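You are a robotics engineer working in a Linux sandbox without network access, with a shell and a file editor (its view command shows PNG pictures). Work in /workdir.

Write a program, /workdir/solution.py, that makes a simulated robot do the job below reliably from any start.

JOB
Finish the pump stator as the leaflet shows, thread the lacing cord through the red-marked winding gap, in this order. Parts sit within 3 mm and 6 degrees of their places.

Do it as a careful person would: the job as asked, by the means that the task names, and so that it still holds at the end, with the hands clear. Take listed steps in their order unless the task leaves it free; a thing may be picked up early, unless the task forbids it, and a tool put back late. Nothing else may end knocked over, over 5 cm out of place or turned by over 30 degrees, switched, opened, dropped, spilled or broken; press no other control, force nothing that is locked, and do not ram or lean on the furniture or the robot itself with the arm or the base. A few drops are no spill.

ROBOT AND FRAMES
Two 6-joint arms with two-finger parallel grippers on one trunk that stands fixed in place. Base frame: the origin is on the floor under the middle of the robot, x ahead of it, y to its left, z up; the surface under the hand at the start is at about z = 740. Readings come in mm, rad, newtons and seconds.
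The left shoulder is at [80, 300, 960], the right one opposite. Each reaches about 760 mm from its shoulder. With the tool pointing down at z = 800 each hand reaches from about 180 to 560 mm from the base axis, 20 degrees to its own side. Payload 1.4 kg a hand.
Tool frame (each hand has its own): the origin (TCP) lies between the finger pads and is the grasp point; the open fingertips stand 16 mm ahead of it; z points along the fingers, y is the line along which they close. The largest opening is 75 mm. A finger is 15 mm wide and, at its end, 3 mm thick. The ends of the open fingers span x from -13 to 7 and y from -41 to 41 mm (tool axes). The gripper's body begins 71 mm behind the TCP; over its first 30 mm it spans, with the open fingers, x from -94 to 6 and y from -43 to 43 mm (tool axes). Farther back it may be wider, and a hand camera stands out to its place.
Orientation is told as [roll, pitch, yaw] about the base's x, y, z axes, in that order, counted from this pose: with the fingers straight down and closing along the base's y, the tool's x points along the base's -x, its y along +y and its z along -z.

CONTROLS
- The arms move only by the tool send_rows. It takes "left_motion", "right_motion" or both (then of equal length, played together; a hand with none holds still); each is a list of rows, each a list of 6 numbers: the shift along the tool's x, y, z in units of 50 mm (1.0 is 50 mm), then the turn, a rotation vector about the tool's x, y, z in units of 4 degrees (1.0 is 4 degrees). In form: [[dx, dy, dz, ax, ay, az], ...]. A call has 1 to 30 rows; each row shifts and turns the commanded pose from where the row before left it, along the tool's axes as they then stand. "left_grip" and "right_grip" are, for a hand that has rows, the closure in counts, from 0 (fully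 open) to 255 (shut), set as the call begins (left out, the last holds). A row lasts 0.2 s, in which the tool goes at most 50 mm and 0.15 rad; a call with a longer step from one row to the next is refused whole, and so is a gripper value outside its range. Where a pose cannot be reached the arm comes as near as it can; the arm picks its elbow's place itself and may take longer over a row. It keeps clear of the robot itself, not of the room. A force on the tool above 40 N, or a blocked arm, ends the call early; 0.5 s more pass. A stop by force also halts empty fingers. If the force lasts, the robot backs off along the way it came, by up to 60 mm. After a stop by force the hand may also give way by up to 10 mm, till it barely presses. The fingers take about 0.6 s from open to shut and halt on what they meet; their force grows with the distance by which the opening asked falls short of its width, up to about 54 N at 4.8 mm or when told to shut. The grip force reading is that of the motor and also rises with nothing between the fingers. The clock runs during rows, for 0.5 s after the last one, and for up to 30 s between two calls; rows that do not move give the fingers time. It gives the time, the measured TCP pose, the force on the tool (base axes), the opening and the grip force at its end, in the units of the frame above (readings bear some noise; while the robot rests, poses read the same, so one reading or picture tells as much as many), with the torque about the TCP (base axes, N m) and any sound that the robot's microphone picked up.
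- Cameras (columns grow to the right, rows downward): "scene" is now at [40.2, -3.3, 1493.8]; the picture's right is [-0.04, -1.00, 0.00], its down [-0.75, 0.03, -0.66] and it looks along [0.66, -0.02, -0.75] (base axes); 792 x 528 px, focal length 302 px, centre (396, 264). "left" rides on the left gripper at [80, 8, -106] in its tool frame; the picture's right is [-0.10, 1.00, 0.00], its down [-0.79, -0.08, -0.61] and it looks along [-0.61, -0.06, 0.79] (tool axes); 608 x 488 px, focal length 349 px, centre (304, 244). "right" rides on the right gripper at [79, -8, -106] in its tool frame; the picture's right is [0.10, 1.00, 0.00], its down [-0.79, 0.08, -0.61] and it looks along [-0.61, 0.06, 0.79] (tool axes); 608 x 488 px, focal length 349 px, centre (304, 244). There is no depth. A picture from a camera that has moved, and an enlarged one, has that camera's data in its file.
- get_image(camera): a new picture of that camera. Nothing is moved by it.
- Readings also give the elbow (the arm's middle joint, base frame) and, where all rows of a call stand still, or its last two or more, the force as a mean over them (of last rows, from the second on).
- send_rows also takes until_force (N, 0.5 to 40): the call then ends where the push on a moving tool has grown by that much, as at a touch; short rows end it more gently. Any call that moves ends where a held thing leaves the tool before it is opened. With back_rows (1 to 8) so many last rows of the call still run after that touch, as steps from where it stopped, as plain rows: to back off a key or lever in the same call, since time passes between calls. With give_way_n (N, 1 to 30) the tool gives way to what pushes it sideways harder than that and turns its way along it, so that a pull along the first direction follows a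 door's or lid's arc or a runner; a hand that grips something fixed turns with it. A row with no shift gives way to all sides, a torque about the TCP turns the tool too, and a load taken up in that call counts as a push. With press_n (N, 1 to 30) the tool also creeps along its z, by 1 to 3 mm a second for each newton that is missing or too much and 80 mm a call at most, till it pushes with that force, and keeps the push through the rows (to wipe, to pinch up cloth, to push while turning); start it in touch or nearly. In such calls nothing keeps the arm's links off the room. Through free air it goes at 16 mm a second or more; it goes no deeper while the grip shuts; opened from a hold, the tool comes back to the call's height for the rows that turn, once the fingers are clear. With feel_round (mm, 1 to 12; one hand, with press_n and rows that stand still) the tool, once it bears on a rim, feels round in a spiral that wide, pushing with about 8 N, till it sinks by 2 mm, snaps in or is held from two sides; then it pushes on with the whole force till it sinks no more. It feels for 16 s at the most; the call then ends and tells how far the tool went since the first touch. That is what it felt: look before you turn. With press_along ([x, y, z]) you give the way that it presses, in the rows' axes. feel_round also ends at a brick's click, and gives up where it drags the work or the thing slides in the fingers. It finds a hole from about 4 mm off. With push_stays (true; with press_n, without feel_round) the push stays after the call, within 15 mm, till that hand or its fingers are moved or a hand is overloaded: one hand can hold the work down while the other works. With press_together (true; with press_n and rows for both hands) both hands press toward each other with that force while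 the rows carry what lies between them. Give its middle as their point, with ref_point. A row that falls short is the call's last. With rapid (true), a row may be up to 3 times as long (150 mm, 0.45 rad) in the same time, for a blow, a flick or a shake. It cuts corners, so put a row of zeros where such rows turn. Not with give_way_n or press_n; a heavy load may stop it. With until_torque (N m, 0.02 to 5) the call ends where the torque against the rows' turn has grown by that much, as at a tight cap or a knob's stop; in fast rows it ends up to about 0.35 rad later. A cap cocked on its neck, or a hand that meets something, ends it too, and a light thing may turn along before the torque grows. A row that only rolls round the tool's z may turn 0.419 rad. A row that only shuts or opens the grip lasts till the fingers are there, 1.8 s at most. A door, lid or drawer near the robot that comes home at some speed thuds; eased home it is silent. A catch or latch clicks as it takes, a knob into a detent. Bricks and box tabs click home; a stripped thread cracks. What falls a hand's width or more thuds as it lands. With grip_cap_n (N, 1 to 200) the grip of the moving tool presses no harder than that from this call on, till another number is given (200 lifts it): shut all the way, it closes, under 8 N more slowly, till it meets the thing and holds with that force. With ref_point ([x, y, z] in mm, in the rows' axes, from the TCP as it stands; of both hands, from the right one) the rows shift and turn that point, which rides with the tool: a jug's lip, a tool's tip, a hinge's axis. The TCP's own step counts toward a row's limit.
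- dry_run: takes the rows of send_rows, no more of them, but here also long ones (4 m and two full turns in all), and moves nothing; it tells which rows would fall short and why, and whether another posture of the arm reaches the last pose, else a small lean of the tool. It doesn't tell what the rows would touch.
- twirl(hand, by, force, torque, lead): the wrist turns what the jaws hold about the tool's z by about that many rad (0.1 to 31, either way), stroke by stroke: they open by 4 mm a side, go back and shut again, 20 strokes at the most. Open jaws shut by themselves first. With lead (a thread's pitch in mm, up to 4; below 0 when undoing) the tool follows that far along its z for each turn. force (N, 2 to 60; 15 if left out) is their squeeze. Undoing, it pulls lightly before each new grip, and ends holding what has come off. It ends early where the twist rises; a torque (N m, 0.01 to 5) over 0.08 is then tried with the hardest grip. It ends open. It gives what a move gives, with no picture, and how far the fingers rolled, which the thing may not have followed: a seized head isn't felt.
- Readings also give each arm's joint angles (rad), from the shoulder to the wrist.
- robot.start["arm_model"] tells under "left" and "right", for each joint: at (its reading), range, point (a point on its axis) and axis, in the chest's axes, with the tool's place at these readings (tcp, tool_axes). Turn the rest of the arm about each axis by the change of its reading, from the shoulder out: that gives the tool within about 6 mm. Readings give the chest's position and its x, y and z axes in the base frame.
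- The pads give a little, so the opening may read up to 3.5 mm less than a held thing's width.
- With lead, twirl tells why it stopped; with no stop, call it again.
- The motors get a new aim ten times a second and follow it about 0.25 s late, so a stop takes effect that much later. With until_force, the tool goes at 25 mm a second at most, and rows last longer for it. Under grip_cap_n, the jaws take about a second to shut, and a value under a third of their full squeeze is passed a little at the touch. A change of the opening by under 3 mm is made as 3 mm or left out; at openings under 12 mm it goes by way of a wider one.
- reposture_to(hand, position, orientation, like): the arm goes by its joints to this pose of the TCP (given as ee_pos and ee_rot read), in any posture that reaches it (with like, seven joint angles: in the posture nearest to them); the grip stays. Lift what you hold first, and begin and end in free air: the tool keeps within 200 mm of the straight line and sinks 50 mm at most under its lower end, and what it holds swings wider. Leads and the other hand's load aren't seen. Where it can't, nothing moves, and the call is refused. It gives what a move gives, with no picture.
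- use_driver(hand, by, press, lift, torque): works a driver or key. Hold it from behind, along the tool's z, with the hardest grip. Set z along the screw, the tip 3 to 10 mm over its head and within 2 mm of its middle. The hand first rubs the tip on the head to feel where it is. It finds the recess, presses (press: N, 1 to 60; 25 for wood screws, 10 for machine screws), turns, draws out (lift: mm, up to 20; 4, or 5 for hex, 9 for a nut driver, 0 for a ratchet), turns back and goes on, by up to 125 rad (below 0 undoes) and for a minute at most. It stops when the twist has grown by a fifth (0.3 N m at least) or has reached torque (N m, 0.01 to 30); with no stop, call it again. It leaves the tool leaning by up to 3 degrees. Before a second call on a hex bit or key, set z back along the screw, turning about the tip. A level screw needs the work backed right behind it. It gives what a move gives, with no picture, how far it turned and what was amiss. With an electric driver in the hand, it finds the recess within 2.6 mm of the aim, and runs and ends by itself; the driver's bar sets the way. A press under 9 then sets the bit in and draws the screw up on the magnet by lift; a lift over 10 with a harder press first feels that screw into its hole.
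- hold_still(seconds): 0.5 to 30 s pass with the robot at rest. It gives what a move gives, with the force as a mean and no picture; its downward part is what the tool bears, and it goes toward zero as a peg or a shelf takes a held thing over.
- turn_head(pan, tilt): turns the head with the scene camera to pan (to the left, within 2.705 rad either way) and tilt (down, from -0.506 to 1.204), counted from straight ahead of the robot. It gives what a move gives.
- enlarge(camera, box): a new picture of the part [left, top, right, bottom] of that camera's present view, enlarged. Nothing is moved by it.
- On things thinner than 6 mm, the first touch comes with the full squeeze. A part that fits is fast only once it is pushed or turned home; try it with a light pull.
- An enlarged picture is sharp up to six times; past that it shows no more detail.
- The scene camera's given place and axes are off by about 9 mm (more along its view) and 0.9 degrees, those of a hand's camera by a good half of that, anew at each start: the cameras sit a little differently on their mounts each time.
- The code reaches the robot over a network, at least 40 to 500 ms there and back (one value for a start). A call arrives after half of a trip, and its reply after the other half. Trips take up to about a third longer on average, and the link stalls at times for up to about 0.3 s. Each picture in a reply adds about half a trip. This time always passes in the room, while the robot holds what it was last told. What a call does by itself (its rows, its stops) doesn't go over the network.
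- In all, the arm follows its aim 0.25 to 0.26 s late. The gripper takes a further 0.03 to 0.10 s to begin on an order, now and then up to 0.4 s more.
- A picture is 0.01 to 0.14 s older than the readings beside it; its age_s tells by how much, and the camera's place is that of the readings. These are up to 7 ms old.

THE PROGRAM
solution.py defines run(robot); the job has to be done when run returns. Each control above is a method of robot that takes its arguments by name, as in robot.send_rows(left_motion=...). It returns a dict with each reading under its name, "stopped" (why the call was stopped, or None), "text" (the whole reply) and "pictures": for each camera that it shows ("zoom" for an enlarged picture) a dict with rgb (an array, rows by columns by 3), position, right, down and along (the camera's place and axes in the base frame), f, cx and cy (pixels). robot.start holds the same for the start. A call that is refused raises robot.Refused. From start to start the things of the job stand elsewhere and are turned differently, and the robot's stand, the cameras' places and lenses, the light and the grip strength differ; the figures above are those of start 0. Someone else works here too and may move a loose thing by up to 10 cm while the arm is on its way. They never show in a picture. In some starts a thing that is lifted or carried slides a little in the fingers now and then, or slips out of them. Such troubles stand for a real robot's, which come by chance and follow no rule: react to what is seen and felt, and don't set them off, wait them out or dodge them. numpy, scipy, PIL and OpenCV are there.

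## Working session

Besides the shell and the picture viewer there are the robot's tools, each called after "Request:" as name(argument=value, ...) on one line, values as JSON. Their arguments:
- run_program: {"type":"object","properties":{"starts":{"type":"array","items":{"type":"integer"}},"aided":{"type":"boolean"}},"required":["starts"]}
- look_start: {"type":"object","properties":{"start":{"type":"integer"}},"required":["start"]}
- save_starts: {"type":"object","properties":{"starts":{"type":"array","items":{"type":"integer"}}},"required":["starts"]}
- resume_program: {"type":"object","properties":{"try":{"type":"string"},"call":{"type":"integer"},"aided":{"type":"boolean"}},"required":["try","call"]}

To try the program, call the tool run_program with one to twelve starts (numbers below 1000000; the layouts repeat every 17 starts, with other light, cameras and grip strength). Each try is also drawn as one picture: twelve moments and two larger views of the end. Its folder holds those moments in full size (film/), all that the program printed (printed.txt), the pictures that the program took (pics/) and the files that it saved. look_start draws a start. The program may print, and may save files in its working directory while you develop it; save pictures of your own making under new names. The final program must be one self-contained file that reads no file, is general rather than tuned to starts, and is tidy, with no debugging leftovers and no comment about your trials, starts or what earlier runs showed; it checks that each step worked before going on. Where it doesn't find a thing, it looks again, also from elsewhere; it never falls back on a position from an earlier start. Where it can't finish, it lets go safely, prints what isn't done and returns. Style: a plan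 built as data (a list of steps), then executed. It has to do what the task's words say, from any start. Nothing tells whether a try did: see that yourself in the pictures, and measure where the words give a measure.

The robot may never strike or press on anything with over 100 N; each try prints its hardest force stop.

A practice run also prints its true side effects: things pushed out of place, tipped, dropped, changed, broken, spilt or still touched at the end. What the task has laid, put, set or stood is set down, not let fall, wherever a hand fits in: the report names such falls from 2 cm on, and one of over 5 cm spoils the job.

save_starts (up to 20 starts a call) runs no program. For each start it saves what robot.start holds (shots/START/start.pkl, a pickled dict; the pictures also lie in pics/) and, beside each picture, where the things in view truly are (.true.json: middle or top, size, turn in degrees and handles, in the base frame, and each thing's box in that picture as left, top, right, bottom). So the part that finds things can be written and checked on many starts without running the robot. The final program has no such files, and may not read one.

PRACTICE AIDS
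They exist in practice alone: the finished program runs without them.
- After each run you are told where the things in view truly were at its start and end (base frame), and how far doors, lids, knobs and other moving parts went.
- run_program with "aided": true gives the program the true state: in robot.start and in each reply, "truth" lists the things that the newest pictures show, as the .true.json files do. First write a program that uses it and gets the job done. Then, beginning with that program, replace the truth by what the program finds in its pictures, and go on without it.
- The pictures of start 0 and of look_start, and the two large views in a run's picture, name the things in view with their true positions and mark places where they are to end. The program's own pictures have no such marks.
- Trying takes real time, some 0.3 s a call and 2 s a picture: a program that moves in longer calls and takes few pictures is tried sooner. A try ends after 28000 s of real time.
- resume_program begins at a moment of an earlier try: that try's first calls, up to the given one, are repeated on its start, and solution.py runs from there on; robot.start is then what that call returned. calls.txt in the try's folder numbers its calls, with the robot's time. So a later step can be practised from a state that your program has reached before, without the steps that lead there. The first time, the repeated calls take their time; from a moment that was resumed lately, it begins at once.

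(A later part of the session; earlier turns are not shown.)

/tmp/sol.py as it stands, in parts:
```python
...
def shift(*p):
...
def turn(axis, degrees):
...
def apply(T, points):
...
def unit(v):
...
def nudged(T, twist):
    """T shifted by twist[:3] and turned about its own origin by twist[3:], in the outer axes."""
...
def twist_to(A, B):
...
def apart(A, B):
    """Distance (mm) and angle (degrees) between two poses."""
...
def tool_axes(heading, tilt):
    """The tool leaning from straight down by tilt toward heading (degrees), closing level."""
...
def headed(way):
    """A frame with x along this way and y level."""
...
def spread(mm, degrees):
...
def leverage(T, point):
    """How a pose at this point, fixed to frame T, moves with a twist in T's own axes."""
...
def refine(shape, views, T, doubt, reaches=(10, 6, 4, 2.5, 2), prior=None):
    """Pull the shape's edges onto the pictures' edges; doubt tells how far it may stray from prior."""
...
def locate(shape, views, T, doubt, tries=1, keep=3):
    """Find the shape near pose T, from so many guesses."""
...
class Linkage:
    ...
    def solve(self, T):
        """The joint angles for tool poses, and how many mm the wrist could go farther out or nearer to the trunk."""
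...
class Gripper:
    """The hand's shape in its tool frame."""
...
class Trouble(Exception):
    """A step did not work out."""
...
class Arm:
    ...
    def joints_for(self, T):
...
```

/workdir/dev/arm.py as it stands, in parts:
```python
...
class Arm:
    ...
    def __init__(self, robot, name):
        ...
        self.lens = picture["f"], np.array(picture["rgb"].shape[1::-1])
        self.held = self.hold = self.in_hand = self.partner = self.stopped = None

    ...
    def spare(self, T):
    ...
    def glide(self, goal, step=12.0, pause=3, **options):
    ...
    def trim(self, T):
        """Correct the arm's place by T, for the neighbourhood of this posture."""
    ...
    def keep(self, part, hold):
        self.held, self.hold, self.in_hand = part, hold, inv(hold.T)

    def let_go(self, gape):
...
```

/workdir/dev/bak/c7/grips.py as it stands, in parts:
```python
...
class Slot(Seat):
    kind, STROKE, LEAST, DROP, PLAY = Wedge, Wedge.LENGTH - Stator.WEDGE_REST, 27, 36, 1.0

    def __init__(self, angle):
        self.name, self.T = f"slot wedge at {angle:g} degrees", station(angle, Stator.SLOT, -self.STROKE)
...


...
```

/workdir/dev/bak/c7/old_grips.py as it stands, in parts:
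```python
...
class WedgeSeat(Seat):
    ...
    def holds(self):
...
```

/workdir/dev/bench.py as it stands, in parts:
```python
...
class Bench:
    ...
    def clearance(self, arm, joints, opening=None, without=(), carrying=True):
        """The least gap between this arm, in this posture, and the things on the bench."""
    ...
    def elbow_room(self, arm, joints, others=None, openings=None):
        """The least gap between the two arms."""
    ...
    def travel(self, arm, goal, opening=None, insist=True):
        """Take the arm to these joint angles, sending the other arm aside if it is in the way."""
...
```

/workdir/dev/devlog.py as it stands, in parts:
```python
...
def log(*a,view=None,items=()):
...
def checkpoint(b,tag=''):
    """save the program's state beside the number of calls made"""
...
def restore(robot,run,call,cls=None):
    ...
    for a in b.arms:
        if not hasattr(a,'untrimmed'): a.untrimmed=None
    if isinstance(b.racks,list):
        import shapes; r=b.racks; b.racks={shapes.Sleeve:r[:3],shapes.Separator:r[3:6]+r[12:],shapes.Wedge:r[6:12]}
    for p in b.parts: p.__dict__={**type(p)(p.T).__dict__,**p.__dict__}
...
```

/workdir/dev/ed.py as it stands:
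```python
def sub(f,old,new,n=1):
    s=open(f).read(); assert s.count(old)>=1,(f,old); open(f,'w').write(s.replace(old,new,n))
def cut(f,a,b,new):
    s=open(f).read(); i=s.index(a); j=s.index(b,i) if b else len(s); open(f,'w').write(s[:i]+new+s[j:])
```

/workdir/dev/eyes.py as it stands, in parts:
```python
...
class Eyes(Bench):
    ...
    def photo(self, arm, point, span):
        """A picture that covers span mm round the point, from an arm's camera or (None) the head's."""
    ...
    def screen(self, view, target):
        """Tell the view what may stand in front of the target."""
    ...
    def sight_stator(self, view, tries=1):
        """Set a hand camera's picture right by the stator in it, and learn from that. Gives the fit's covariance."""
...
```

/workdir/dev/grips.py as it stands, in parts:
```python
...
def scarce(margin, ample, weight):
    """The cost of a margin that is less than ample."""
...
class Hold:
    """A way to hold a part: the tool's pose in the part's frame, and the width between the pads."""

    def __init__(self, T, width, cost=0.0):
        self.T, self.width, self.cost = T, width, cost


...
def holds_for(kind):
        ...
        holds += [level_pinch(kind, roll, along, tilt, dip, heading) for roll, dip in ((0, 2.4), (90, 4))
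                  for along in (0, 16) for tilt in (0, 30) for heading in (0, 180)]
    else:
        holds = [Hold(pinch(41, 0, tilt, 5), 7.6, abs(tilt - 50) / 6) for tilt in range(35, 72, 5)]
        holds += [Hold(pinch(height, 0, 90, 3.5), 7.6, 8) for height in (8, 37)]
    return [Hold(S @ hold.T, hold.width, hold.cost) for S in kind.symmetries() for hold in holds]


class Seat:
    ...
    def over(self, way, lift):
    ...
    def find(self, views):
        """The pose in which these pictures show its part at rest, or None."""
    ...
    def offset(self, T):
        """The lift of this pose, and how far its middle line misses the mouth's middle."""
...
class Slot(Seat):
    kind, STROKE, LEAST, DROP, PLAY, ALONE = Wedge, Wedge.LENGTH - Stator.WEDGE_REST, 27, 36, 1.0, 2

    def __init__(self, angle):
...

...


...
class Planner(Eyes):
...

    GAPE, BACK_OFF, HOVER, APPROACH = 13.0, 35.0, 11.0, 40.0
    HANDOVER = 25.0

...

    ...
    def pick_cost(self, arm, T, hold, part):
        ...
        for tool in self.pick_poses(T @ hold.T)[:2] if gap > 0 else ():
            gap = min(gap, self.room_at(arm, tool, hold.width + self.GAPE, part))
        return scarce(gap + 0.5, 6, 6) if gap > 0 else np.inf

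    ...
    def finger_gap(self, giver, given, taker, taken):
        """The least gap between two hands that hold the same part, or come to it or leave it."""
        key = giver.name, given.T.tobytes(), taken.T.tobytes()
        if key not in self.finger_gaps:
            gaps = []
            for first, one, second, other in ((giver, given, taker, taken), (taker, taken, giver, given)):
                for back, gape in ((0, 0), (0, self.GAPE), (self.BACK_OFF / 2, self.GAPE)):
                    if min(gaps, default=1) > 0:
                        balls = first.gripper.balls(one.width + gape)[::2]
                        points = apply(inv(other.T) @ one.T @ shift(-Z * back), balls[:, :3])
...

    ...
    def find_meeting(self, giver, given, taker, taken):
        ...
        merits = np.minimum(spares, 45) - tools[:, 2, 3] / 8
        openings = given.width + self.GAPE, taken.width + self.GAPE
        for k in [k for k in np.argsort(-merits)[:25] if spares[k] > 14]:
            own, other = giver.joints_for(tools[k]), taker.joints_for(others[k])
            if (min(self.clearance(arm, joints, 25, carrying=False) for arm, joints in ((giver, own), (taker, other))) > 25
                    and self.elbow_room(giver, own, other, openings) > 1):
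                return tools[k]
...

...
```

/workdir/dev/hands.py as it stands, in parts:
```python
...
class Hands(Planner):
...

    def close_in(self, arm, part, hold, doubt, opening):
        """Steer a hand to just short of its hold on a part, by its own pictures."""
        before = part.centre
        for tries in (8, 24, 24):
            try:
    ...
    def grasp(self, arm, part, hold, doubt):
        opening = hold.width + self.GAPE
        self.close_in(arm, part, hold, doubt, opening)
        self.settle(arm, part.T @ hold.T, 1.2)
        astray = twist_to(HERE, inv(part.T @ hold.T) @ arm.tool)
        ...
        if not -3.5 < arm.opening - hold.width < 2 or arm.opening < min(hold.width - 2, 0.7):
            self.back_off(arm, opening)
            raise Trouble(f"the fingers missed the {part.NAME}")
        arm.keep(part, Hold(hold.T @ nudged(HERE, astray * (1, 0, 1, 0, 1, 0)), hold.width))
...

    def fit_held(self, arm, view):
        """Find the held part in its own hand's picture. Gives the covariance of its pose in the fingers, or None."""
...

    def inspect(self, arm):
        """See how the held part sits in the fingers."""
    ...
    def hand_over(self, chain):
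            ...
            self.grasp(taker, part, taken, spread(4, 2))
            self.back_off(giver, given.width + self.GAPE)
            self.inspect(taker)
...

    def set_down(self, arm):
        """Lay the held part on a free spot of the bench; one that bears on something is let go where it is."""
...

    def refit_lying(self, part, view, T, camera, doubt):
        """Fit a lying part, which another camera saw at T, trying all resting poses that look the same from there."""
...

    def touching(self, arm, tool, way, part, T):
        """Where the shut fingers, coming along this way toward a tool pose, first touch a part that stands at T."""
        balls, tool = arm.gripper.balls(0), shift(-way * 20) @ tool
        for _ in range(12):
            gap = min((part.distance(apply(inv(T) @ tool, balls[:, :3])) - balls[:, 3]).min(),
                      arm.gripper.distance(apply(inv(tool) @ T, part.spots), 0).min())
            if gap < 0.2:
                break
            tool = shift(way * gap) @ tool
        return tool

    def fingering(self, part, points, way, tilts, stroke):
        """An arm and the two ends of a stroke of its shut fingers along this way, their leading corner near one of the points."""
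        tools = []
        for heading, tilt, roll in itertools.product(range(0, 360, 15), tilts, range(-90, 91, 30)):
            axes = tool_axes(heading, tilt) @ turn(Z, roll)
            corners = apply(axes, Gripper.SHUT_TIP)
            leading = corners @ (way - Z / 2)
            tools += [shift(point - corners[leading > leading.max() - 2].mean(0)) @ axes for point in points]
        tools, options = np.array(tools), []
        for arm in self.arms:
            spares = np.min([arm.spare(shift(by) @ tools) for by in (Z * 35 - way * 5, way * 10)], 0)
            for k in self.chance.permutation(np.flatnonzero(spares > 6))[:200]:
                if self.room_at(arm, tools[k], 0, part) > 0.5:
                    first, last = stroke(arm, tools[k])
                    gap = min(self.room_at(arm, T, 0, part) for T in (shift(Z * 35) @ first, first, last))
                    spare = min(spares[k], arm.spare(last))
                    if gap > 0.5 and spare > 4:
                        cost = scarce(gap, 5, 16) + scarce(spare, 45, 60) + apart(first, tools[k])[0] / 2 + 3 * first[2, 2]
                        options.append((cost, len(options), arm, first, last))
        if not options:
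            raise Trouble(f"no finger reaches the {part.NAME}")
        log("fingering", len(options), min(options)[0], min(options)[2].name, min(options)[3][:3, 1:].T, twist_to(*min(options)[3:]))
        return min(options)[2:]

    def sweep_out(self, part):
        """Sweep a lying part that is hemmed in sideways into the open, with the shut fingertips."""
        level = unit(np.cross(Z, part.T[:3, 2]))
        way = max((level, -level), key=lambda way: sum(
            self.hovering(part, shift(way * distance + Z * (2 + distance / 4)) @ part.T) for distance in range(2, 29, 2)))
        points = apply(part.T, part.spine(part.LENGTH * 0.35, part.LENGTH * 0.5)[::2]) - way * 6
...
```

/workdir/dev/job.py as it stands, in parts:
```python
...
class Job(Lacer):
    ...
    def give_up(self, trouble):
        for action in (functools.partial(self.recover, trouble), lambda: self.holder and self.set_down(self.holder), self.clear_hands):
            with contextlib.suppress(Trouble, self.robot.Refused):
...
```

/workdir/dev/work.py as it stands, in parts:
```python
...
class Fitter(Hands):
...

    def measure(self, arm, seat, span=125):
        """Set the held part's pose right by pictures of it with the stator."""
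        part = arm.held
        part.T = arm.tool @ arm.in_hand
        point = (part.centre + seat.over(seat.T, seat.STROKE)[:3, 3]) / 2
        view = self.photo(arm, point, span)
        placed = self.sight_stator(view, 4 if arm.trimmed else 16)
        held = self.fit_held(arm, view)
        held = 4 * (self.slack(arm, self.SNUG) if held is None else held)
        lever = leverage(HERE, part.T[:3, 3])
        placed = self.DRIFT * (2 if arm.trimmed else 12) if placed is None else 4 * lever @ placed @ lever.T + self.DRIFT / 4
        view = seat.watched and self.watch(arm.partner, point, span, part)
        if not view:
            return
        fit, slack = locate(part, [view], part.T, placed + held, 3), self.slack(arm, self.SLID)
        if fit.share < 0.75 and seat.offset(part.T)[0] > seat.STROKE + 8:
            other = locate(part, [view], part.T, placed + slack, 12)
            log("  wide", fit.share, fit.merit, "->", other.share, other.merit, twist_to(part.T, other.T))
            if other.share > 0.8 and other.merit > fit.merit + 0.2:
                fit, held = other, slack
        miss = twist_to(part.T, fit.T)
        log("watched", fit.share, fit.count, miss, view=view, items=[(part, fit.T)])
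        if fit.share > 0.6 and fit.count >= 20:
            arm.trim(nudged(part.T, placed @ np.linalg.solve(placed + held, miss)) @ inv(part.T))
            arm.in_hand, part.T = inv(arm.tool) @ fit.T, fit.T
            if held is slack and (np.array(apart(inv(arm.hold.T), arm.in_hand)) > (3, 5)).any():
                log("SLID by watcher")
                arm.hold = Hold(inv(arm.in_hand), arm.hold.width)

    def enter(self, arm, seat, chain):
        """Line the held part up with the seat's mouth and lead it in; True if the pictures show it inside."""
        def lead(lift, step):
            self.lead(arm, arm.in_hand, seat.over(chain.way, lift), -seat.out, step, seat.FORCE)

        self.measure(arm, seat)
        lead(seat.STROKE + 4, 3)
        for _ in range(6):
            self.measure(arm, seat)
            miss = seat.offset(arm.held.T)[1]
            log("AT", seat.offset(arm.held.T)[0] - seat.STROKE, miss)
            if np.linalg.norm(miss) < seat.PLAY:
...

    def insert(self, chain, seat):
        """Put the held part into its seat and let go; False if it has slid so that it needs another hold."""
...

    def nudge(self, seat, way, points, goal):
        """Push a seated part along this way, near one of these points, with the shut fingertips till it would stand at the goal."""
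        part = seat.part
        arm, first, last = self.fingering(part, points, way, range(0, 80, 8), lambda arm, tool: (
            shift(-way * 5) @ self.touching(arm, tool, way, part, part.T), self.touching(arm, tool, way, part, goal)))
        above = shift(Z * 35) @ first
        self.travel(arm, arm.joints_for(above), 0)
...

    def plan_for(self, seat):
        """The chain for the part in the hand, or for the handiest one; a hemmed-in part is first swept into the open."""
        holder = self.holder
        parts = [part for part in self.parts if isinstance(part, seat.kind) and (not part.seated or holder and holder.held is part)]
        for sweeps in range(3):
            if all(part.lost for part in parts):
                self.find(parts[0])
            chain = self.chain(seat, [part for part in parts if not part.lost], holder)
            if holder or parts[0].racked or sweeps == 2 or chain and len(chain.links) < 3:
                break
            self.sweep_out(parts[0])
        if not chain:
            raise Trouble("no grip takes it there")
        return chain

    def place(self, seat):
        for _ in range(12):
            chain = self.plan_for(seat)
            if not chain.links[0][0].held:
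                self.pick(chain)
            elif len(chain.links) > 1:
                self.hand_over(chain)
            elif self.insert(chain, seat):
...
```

View /tmp/s.png

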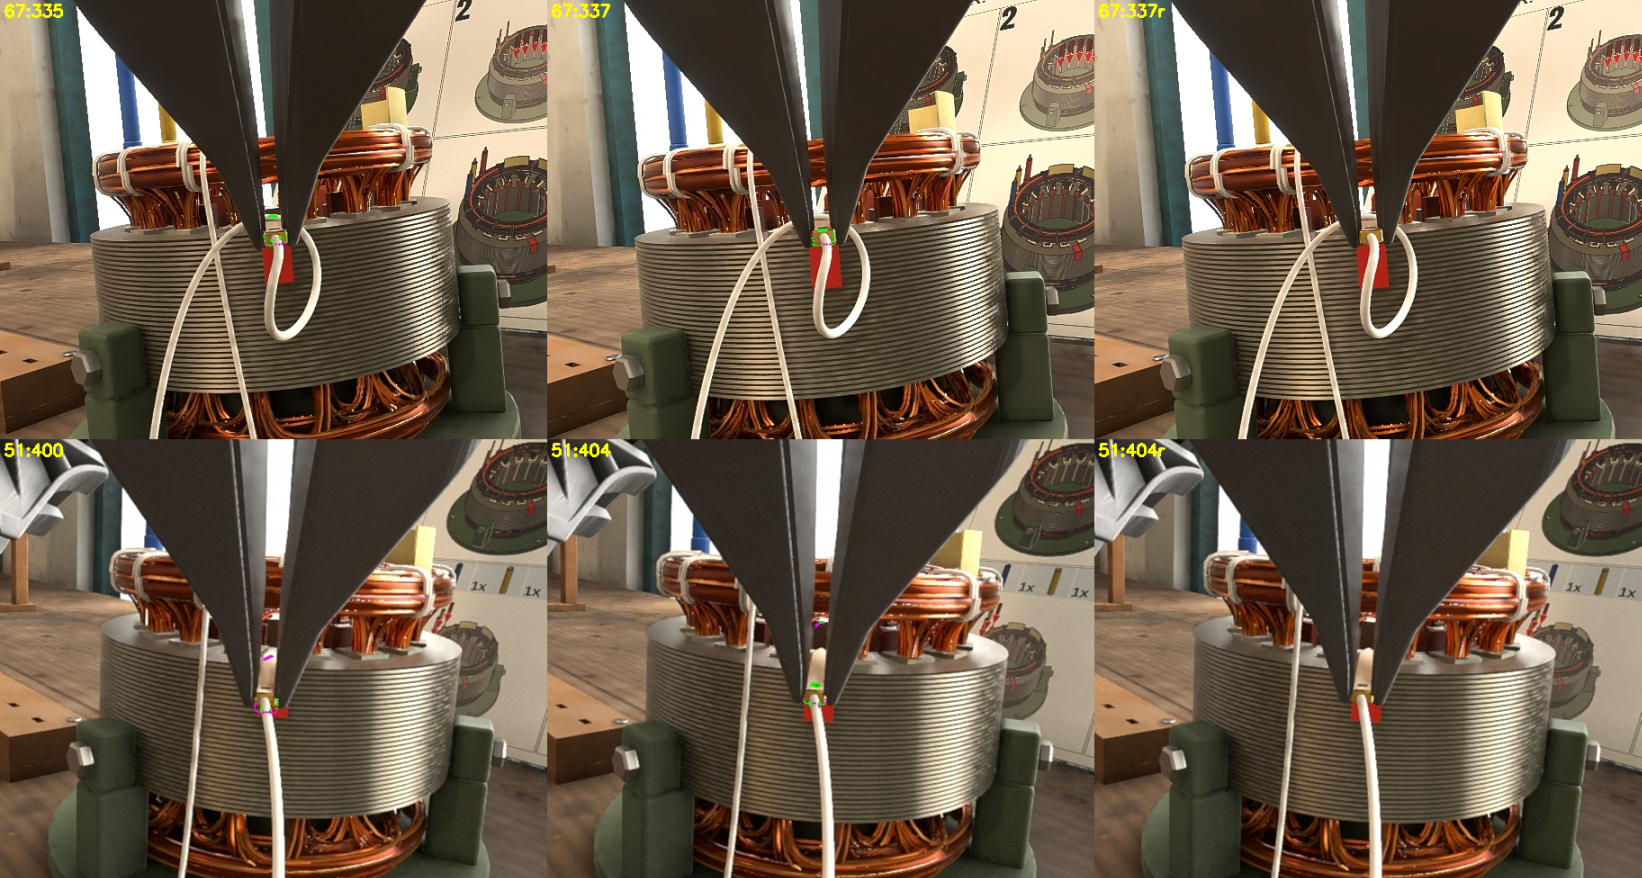

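```bash
cd /workdir/dev; cat > /tmp/e.py <<'E'
from ed import *
sub('arm.py','self.held = self.hold = self.in_hand = self.partner','self.held = self.hold = self.in_hand = self.expected = self.partner')
sub('arm.py','''        self.held, self.hold, self.in_hand = part, hold, inv(hold.T)
''','''        self.held, self.hold = part, hold
        self.in_hand = self.expected = inv(hold.T)
''')
cut('hands.py','    def fit_held(','    def inspect(','''    def fit_held(self, arm, view, may_have_slid=True):
        """Find the held part in its own hand's picture. Gives the covariance of its pose in the fingers, or None."""
        part, prior = arm.held, arm.tool @ arm.expected
        self.screen(view, part)
        fit = refine(part, [view], arm.tool @ arm.in_hand, self.slack(arm, self.SNUG), (8, 5, 3, 2), prior)
        if fit.share < 0.7 and may_have_slid:
            other = locate(part, [view], prior, self.slack(arm, self.SLID), 8, 2)
            log("  wide", other.share, other.count, twist_to(HERE, inv(prior) @ other.T))
            if other.share > max(fit.share + 0.25, 0.65) and other.count > 40:
                log("SLID")
                fit = other
                arm.keep(part, Hold(inv(fit.T) @ arm.tool, arm.hold.width))
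        log("held", part.NAME, fit.share, fit.count, twist_to(HERE, inv(prior) @ fit.T), view=view, items=[(part, fit.T)])
        if fit.share < 0.3:
            return None
        arm.in_hand, part.T = inv(arm.tool) @ fit.T, fit.T
        return fit.covariance

''')
cut('work.py','    def measure(','    def insert(','''    def measure(self, arm, seat, span=125):
        """Set the held part's pose right by pictures of it with the stator."""
        part = arm.held
        part.T = arm.tool @ arm.in_hand
        point = (part.centre + seat.over(seat.T, seat.STROKE)[:3, 3]) / 2
        own = self.photo(arm, point, span)
        placed = self.sight_stator(own, 4 if arm.trimmed else 16)
        part.T = arm.tool @ arm.in_hand
        lever, snug = leverage(HERE, part.T[:3, 3]), self.slack(arm, self.SNUG)
        placed = self.DRIFT * (2 if arm.trimmed else 12) if placed is None else 4 * lever @ placed @ lever.T + self.DRIFT / 4
        view = seat.watched and self.watch(arm.partner, point, span, part)
        held = self.fit_held(arm, own, not view or locate(part, [view], part.T, placed + 4 * snug).share < 0.7)
        if view:
            self.compare(arm, view, placed, 4 * (snug if held is None else held), seat.offset(part.T)[0] > seat.STROKE + 8)

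    def compare(self, arm, view, placed, held, in_the_open):
        """Correct the hand's place and the part's place in it, with these covariances, by the other hand's picture."""
        part = arm.held
        fit, slack = locate(part, [view], part.T, placed + held, 3), self.slack(arm, self.SLID)
        if fit.share < 0.75 and in_the_open:
            other = locate(part, [view], part.T, placed + slack, 12)
            log("  wide", fit.share, fit.merit, "->", other.share, other.merit, twist_to(part.T, other.T))
            if other.share > 0.8 and other.merit > fit.merit + 0.2:
                fit, held = other, slack
        miss = twist_to(part.T, fit.T)
        log("watched", fit.share, fit.count, miss, view=view, items=[(part, fit.T)])
        if fit.share > 0.6 and fit.count >= 20:
            arm.trim(nudged(part.T, placed @ np.linalg.solve(placed + held, miss)) @ inv(part.T))
            arm.in_hand, part.T = inv(arm.tool) @ fit.T, fit.T
            if held is slack and (np.array(apart(arm.expected, arm.in_hand)) > (3, 5)).any():
                log("SLID by watcher")
                arm.keep(part, Hold(inv(arm.in_hand), arm.hold.width))

    def enter(self, arm, seat, chain):
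        """Line the held part up with the seat's mouth and lead it in; True if the pictures show it inside."""
        def lead(lift):
            self.lead(arm, arm.in_hand, seat.over(chain.way, lift), -seat.out, 3, seat.FORCE)

        self.measure(arm, seat)
        lead(seat.STROKE + 4)
        for _ in range(6):
            self.measure(arm, seat)
            lift, miss = seat.offset(arm.held.T)
            log("AT", lift - seat.STROKE, miss)
            if np.linalg.norm(miss) < seat.PLAY:
                break
            arm.glide(shift(-0.8 * miss) @ seat.over(arm.aim, max(seat.STROKE + 5 - lift, 0)))
        checkpoint(self, "mouth")
        depth, arm.expected = min(seat.ENTRY, seat.STROKE - chain.lift), arm.in_hand
        lead(seat.STROKE - depth)
        self.measure(arm, seat)
        lift, miss = seat.offset(arm.held.T)
        log("ENTRY", lift < seat.STROKE - depth / 2 and np.linalg.norm(miss) < seat.ASTRAY, lift - seat.STROKE, miss)
        return lift < seat.STROKE - depth / 2 and np.linalg.norm(miss) < seat.ASTRAY

''')
sub('grips.py','''    kind, STROKE, LEAST, DROP, PLAY, ALONE = Wedge, Wedge.LENGTH - Stator.WEDGE_REST, 27, 36, 1.0, 2
''','''    kind, STROKE, LEAST, DROP, PLAY = Wedge, Wedge.LENGTH - Stator.WEDGE_REST, 27, 36, 1.0
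    ASTRAY, ALONE = 4.5, 2
''')
sub('devlog.py',"        if not hasattr(a,'untrimmed'): a.untrimmed=None\n","        if not hasattr(a,'untrimmed'): a.untrimmed=None\n        if not hasattr(a,'expected'): a.expected=a.in_hand\n")
E
./py /tmp/e.py; cat > /tmp/rk.py <<'E'
import devlog; devlog.STATE['offline']=True
from job import *
for R,c in (('025_start54',812),('025_start67',564),('025_start52',1163)):
    b=devlog.restore(None,R,c,Job); p=b.parts[-1]; arm=b.arms[1]
    print(R,p.centre,p.T[:3,2],'plate',b.racks[Separator][-3])
    way=X; best={}
    for h,t,r in itertools.product(range(0,360,15),(0,8,16,24,32,40),range(-180,180,30)):
        A=tool_axes(h,t)@turn(Z,r); c4=apply(A,Gripper.SHUT_TIP); k=np.argmax(c4@way)
        if c4[k,2]-c4[:,2].min()>0.6: continue
        pt=np.r_[p.centre[0]-8,b.racks[Separator][-3][0][1]+15,BENCH+5.5]
        T=shift(pt-c4[np.argmin(c4[:,2])])@A
        sp=min(arm.spare(T),arm.spare(shift(way*30)@T))
        if sp>6:
            g=min(b.room_at(arm,T,0,p),b.room_at(arm,shift(way*30)@T,0,p))
            rk=round(np.degrees(np.arcsin(-A[:3,2]@way))/8)*8
            if g>0.5: best.setdefault(rk,[]).append((round(sp),round(g,1),h,t,r))
    for k in sorted(best): print(' rake',k,len(best[k]),max(best[k]))
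E
./py /tmp/rk.py;  ./py ov2.py 4 0.7 025_start67:309r,310r,318r,319r
```

```text
025_start54 [ -46.03 -148.05  -93.02] [-0.04 -1.    0.02] plate (array([ -66.95, -164.65,  -93.  ]), array([14, 44,  2]))
 rake 0 13 (23, np.float64(1.5), 60, 8, 150)
025_start67 [ -54.37 -154.74  -92.22] [ 0.   -1.    0.01] plate (array([ -71.72, -168.82,  -93.  ]), array([14, 44,  2]))
 rake 0 85 (75, np.float64(1.5), 90, 40, 90)
 rake 8 27 (69, np.float64(1.5), 105, 40, 0)
 rake 16 4 (36, np.float64(1.5), 120, 32, 0)
 rake 24 1 (10, np.float64(1.5), 135, 32, 0)
025_start52 [ -60.65 -155.98  -88.35] [-0.02 -1.    0.01] plate (array([ -74.01, -162.68,  -93.  ]), array([14, 44,  2]))
 rake 0 110 (62, np.float64(1.5), 90, 40, 90)
 rake 8 26 (63, np.float64(1.5), 105, 24, 0)
 rake 16 4 (27, np.float64(1.5), 120, 32, 0)
```

View /tmp/s.png

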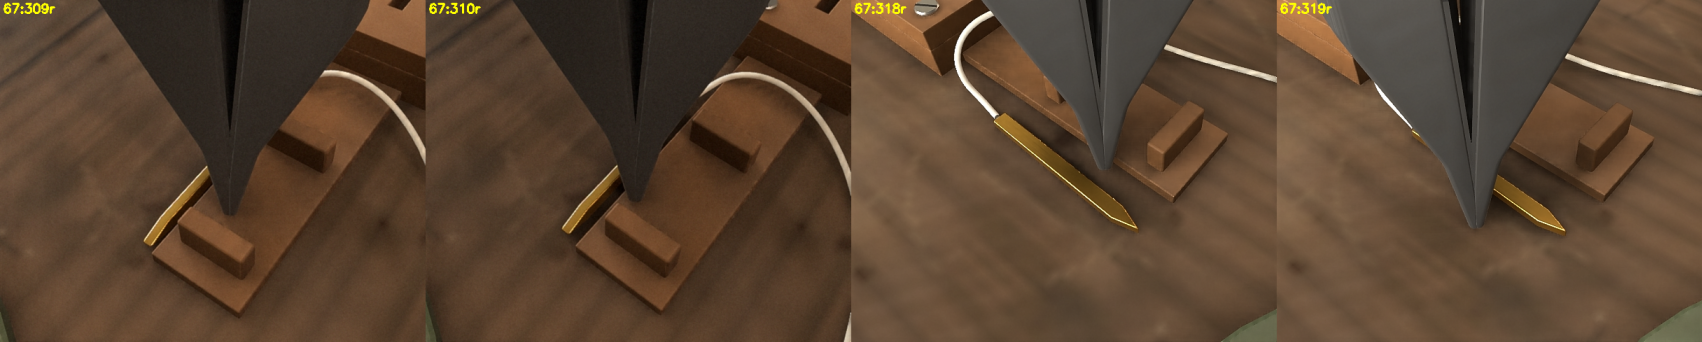

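```bash
cd /workdir/dev; cat > /tmp/e.py <<'E'
from ed import *
sub('grips.py','''    """A way to hold a part: the tool's pose in the part's frame, and the width between the pads."""

    def __init__(self, T, width, cost=0.0):
        self.T, self.width, self.cost = T, width, cost
''','''    """A way to hold a part: the tool's pose in the part's frame, the width between the pads, and how much wider they come."""

    def __init__(self, T, width, cost=0.0, gape=13.0):
        self.T, self.width, self.cost, self.gape = T, width, cost, gape

    @property
    def opening(self):
        return self.width + self.gape
''')
sub('grips.py','''                  for along in (0, 16) for tilt in (0, 30) for heading in (0, 180)]
''','''                  for along in (0, 16) for tilt in (0, 30) for heading in (0, 180)]
        holds += [Hold(hold.T, hold.width, hold.cost + 20, 6) for hold in holds[-16:]]
''')
sub('grips.py','return [Hold(S @ hold.T, hold.width, hold.cost) for','return [Hold(S @ hold.T, hold.width, hold.cost, hold.gape) for')
sub('grips.py','GAPE, BACK_OFF, HOVER, APPROACH = 13.0, 35.0, 11.0, 40.0','BACK_OFF, HOVER, APPROACH = 35.0, 11.0, 40.0')
sub('grips.py','self.room_at(arm, tool, hold.width + self.GAPE, part)','self.room_at(arm, tool, hold.opening, part)')
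sub('grips.py','''                for back, gape in ((0, 0), (0, self.GAPE), (self.BACK_OFF / 2, self.GAPE)):''','''                for back, opening in ((0, one.width), (0, one.opening), (self.BACK_OFF / 2, one.opening)):''')
sub('grips.py','first.gripper.balls(one.width + gape)','first.gripper.balls(opening)')
sub('grips.py','''        openings = given.width + self.GAPE, taken.width + self.GAPE
''','')
sub('grips.py','self.elbow_room(giver, own, other, openings)','self.elbow_room(giver, own, other, (given.opening, taken.opening))')
sub('grips.py','''        key = giver.name, given.T.tobytes(), taken.T.tobytes()
        if key not in self.finger_gaps''','''        key = giver.name, given, taken
        if key not in self.finger_gaps''')
sub('grips.py','''        key = giver.name, given.T.tobytes(), taken.T.tobytes()
        if key not in self.meetings''','''        key = giver.name, given, taken
        if key not in self.meetings''')
sub('hands.py','''    def close_in(self, arm, part, hold, doubt, opening):
        """Steer a hand to just short of its hold on a part, by its own pictures."""
        before = part.centre
''','''    def close_in(self, arm, part, hold, doubt):
        """Steer a hand to just short of its hold on a part, by its own pictures."""
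        before, opening = part.centre, hold.opening
''')
sub('hands.py','''        opening = hold.width + self.GAPE
        self.close_in(arm, part, hold, doubt, opening)
''','''        self.close_in(arm, part, hold, doubt)
''')
sub('hands.py','''            self.back_off(arm, opening)
            raise''','''            self.back_off(arm, hold.opening)
            raise''')
sub('hands.py','self.back_off(giver, given.width + self.GAPE)','self.back_off(giver, given.opening)')
cut('hands.py','    def set_down(','    def refit_lying(','''    def set_down(self, arm, tools):
        """Lower the held part onto the bench under the roomiest of these tool poses, and let go."""
        part = arm.held
        tools = [shift(Z * (BENCH + 15 - min(apply(T @ arm.in_hand, part.spots)[:, 2].min(), T[2, 3] - 16))) @ T for T in tools]
        tool = max(tools, key=lambda T: min(arm.spare(T), self.clearance(arm, arm.joints_for(T))))
        self.travel(arm, arm.joints_for(tool))
        self.lead(arm, HERE, shift(-Z * 25) @ tool, -Z, 4)
        part.T, part.lost = arm.tool @ arm.in_hand, True
        self.back_off(arm, arm.hold.opening)

    def put_away(self, arm):
        """Lay the held part on a free spot of the bench; one that bears on something is let go where it is."""
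        if self.hovering(arm.held, arm.tool @ arm.in_hand) > 1:
            spots = itertools.product((-140, -180, -220), (0, 60, -60, 120, -120), (0, 40, -40))
            self.set_down(arm, [shift(x, y, 0) @ tool_axes(heading, 35) for x, y, heading in spots])
        else:
            self.back_off(arm, arm.hold.opening)

''')
sub('job.py','self.holder and self.set_down(self.holder)','self.holder and self.put_away(self.holder)')
cut('hands.py','    def touching(',None,'''    def way_out(self, part):
        """The level way into the open for a lying part, or None if nothing stands close beside it."""
        def gap(way, distance, rise):
            return self.hovering(part, shift(way * distance + Z * rise) @ part.T)

        ways = unit(np.cross(Z, part.T[:3, 2])) * [[1], [-1]]
        if min(gap(way, distance, 2) for way in ways for distance in range(2, 23, 2)) > 0:
            return None
        return max(ways, key=lambda way: sum(gap(way, distance, 2 + distance / 4) for distance in range(2, 29, 2)))

    def carry_out(self, chain, way):
        """Lift a part that is hemmed in and put it down in the open."""
        arm, hold = chain.links[0]
        self.pick(chain)
        self.set_down(arm, [shift(way * distance) @ chain.start @ hold.T for distance in (25, 30, 35)])

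    def sweep_out(self, part, way):
        """Set one finger down behind a part that no grip fits round, and draw it along this way, bearing lightly."""
        options = []
        for side, tilt, along, height in itertools.product((-1, 1), (0, 15, 30, 45), range(-12, 13, 4), (1, 3, 5)):
            axes = headed(side * np.cross(way, Z)) @ tool_axes(0, tilt) @ shift(-Gripper.FRONT, 0, -Gripper.TIP)
            tool = shift(part.centre + part.T[:3, 2] * along + way * 7 + Z * height) @ axes
            for arm in self.arms:
                stroke = np.array([tool @ shift(-Z * self.BACK_OFF), tool, shift(way * 20) @ tool])
                spare = arm.spare(stroke).min()
                gap = min(self.room_at(arm, T, 24, part) for T in stroke) if spare > 6 else 0
                if gap > 0.5:
                    options.append((scarce(spare, 45, 60) + scarce(gap, 3, 2) + abs(along) / 2 + tilt / 15, len(options), arm, tool))
        if not options:
            raise Trouble(f"no finger reaches the {part.NAME}")
        arm, tool = min(options)[2:]
        log("sweep", len(options), min(options)[0], arm.name, tool[:3, 2], tool[:3, 3] - part.centre)
        hold = Hold(inv(part.T) @ tool, 0, gape=24)
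        self.close_in(arm, part, hold, spread(3.5, 2))
        start = part.T @ hold.T
        self.settle(arm, shift(Z * 6) @ start, 1.2)
        self.lead(arm, HERE, shift(Z * 2) @ start, -Z, 3)
        hanging = arm.lag[2]
        self.lead(arm, HERE, shift(-Z * 12) @ start, -Z, 2, 2.5)
        log("swept from", hanging, view=self.photo(arm, part.centre, 100))
        sinking = True
        for _ in range(40):
            before = arm.tool[2, 3]
            arm.glide(shift(way * 1.2 * (not sinking) + Z * (hanging - 2 - arm.lag[2])) @ arm.aim, pause=1)
            sinking = before - arm.tool[2, 3] > 0.4
            log("  sweep", twist_to(start, arm.tool)[:3], arm.lag, arm.force)
            if twist_to(start, arm.tool)[:3] @ way > 20:
                break
        log("swept to", view=self.photo(arm, part.centre, 100))
        arm.glide(shift(Z * 45) @ arm.aim, 6)
        part.T, part.lost = shift(way * 10) @ part.T, True
''')
sub('work.py','''    def nudge(self, seat, way, points, goal):
        """Push a seated part along this way, near one of these points, with the shut fingertips till it would stand at the goal."""
        part = seat.part
        arm, first, last = self.fingering(part, points, way, range(0, 80, 8), lambda arm, tool: (
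            shift(-way * 5) @ self.touching(arm, tool, way, part, part.T), self.touching(arm, tool, way, part, goal)))
''','''    def touching(self, arm, tool, way, part, T):
        """Where the shut fingers, coming along this way toward a tool pose, first touch a part that stands at T."""
        balls, tool = arm.gripper.balls(0), shift(-way * 20) @ tool
        for _ in range(12):
            gap = min((part.distance(apply(inv(T) @ tool, balls[:, :3])) - balls[:, 3]).min(),
                      arm.gripper.distance(apply(inv(tool) @ T, part.spots), 0).min())
            if gap < 0.2:
                break
            tool = shift(way * gap) @ tool
        return tool

    def fingering(self, part, way, points, goal):
        """An arm and the two ends of a stroke of its shut fingers that pushes the part to the goal, near one of the points."""
        tools = []
        for heading, tilt, roll in itertools.product(range(0, 360, 15), range(0, 80, 8), range(-90, 91, 30)):
            axes = tool_axes(heading, tilt) @ turn(Z, roll)
            corners = apply(axes, Gripper.SHUT_TIP)
            leading = corners @ (way - Z / 2)
            tools += [shift(point - corners[leading > leading.max() - 2].mean(0)) @ axes for point in points]
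        tools, options = np.array(tools), []
        for arm in self.arms:
            spares = np.min([arm.spare(shift(by) @ tools) for by in (Z * 35 - way * 5, way * 10)], 0)
            for k in self.chance.permutation(np.flatnonzero(spares > 6))[:200]:
                if self.room_at(arm, tools[k], 0, part) > 0.5:
                    first = shift(-way * 5) @ self.touching(arm, tools[k], way, part, part.T)
                    last = self.touching(arm, tools[k], way, part, goal)
                    gap = min(self.room_at(arm, T, 0, part) for T in (shift(Z * 35) @ first, first, last))
                    spare = min(spares[k], arm.spare(last))
                    if gap > 0.5 and spare > 4:
                        cost = scarce(gap, 5, 16) + scarce(spare, 45, 60) + apart(first, tools[k])[0] / 2 + 3 * first[2, 2]
                        options.append((cost, len(options), arm, first, last))
        if not options:
            raise Trouble(f"no finger reaches the {part.NAME}")
        log("fingering", len(options), min(options)[0], min(options)[2].name, min(options)[3][:3, 1:].T, twist_to(*min(options)[3:]))
        return min(options)[2:]

    def nudge(self, seat, way, points, goal):
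        """Push a seated part along this way, near one of these points, with the shut fingertips till it would stand at the goal."""
        part = seat.part
        arm, first, last = self.fingering(part, way, points, goal)
''')
cut('work.py','    def plan_for(','    def place(','''    def plan_for(self, seat):
        """The chain for the part in the hand, or for the handiest one; a hemmed-in part is first brought into the open."""
        holder = self.holder
        parts = [part for part in self.parts if isinstance(part, seat.kind) and (not part.seated or holder and holder.held is part)]
        for moves in range(5):
            if all(part.lost for part in parts):
                self.find(parts[0])
            known = [part for part in parts if not part.lost]
            chain = self.chain(seat, known, holder)
            part = chain.part if chain else known[0]
            way = None if holder or part.racked or moves == 4 or chain and len(chain.links) == 1 else self.way_out(part)
            if way is None:
                break
            if chain:
                self.carry_out(chain, way)
            else:
                self.sweep_out(part, way)
        if not chain:
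            raise Trouble("no grip takes it there")
        return chain

''')
sub('ed.py','def sub','def sub')
E
./py /tmp/e.py; grep -n "GAPE" *.py | grep -v "^old\|^e[0-9]\|^feas\|^x"; sed -i "s/or 'settle' in l//" sm; cat > /tmp/rk.py <<'E'
import devlog; devlog.STATE['offline']=True
from job import *
import time
for R,c in (('025_start54',762),('025_start54',812),('025_start54',895),('025_start67',564),('025_start52',1163)):
    b=devlog.restore(None,R,c,Job); p=b.parts[-1]; b.meetings={}; b.finger_gaps={}
    t=time.time(); ch=b.chain(Gap(),[p]); w=b.way_out(p); print(R,c,p.centre,b.racks[Separator][-3][0],w,round(time.time()-t,1))
    try: b.sweep_out(p,w)
    except AttributeError as e: pass
    except Trouble as e: print(e)
E
./py /tmp/rk.py | grep -v "vantage\|route"
```

```text
   27 c762 t0 chain 71.44 [('right', 182), ('left', 82), ('right', 40)] 12.00 
025_start54 762 [ -59.09 -143.21  -88.01] [ -72.37 -160.88  -93.  ] [ 1.   -0.08  0.  ] 26.7
   28 c762 t0 sweep 54 2.71 right [ 0.  0. -1.] [ 6.45 -7.51 21.  ] 
025_start54 812 [ -46.03 -148.05  -93.02] [ -66.95 -164.65  -93.  ] [ 1.   -0.04  0.  ] 45.6
   74 c812 t0 sweep 26 4.57 right [ 0.03  0.71 -0.71] [ 6.76 -6.62 21.26] 
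  107 c895 t0 chain 95.96 [('right', 190), ('left', 76), ('right', 142)] 12.00 
025_start54 895 [ -42.45 -147.41  -93.43] [ -66.87 -165.35  -93.  ] [ 1.   -0.03  0.  ] 33.0
  108 c895 t0 sweep 33 5.31 right [ 0.02  0.71 -0.71] [ 6.79 -6.59 21.26] 
025_start67 564 [ -54.37 -154.74  -92.22] [ -71.72 -168.82  -93.  ] [ 1.  0. -0.] 47.0
  157 c564 t0 sweep 26 1.28 right [-0.    0.26 -0.97] [ 6.99  2.65 22.27] 
  164 c1163 t0 chain 12.55 [('right', 153)] 12.00 
025_start52 1163 [ -60.65 -155.98  -88.35] [ -74.01 -162.68  -93.  ] [ 1.   -0.02  0.  ] 5.9
  166 c1163 t0 sweep 44 1.00 right [ 0.    0.26 -0.97] [ 7.05  2.49 18.27] 
```

```bash
cd /workdir/dev; echo '{"all":{"limit":2400,"skip":[5,6,7,8,9,10,11,12,13,14,15,16],"stop":19}}' > drive.json; sed -i 's/grep -v "  lead \\|  settle /grep -v "  lead \\|  sweep \\|  settle /' lg; cat /workdir/solution.py
```

```text
import sys
sys.path.insert(0,'/workdir/dev')
from drive import run
```

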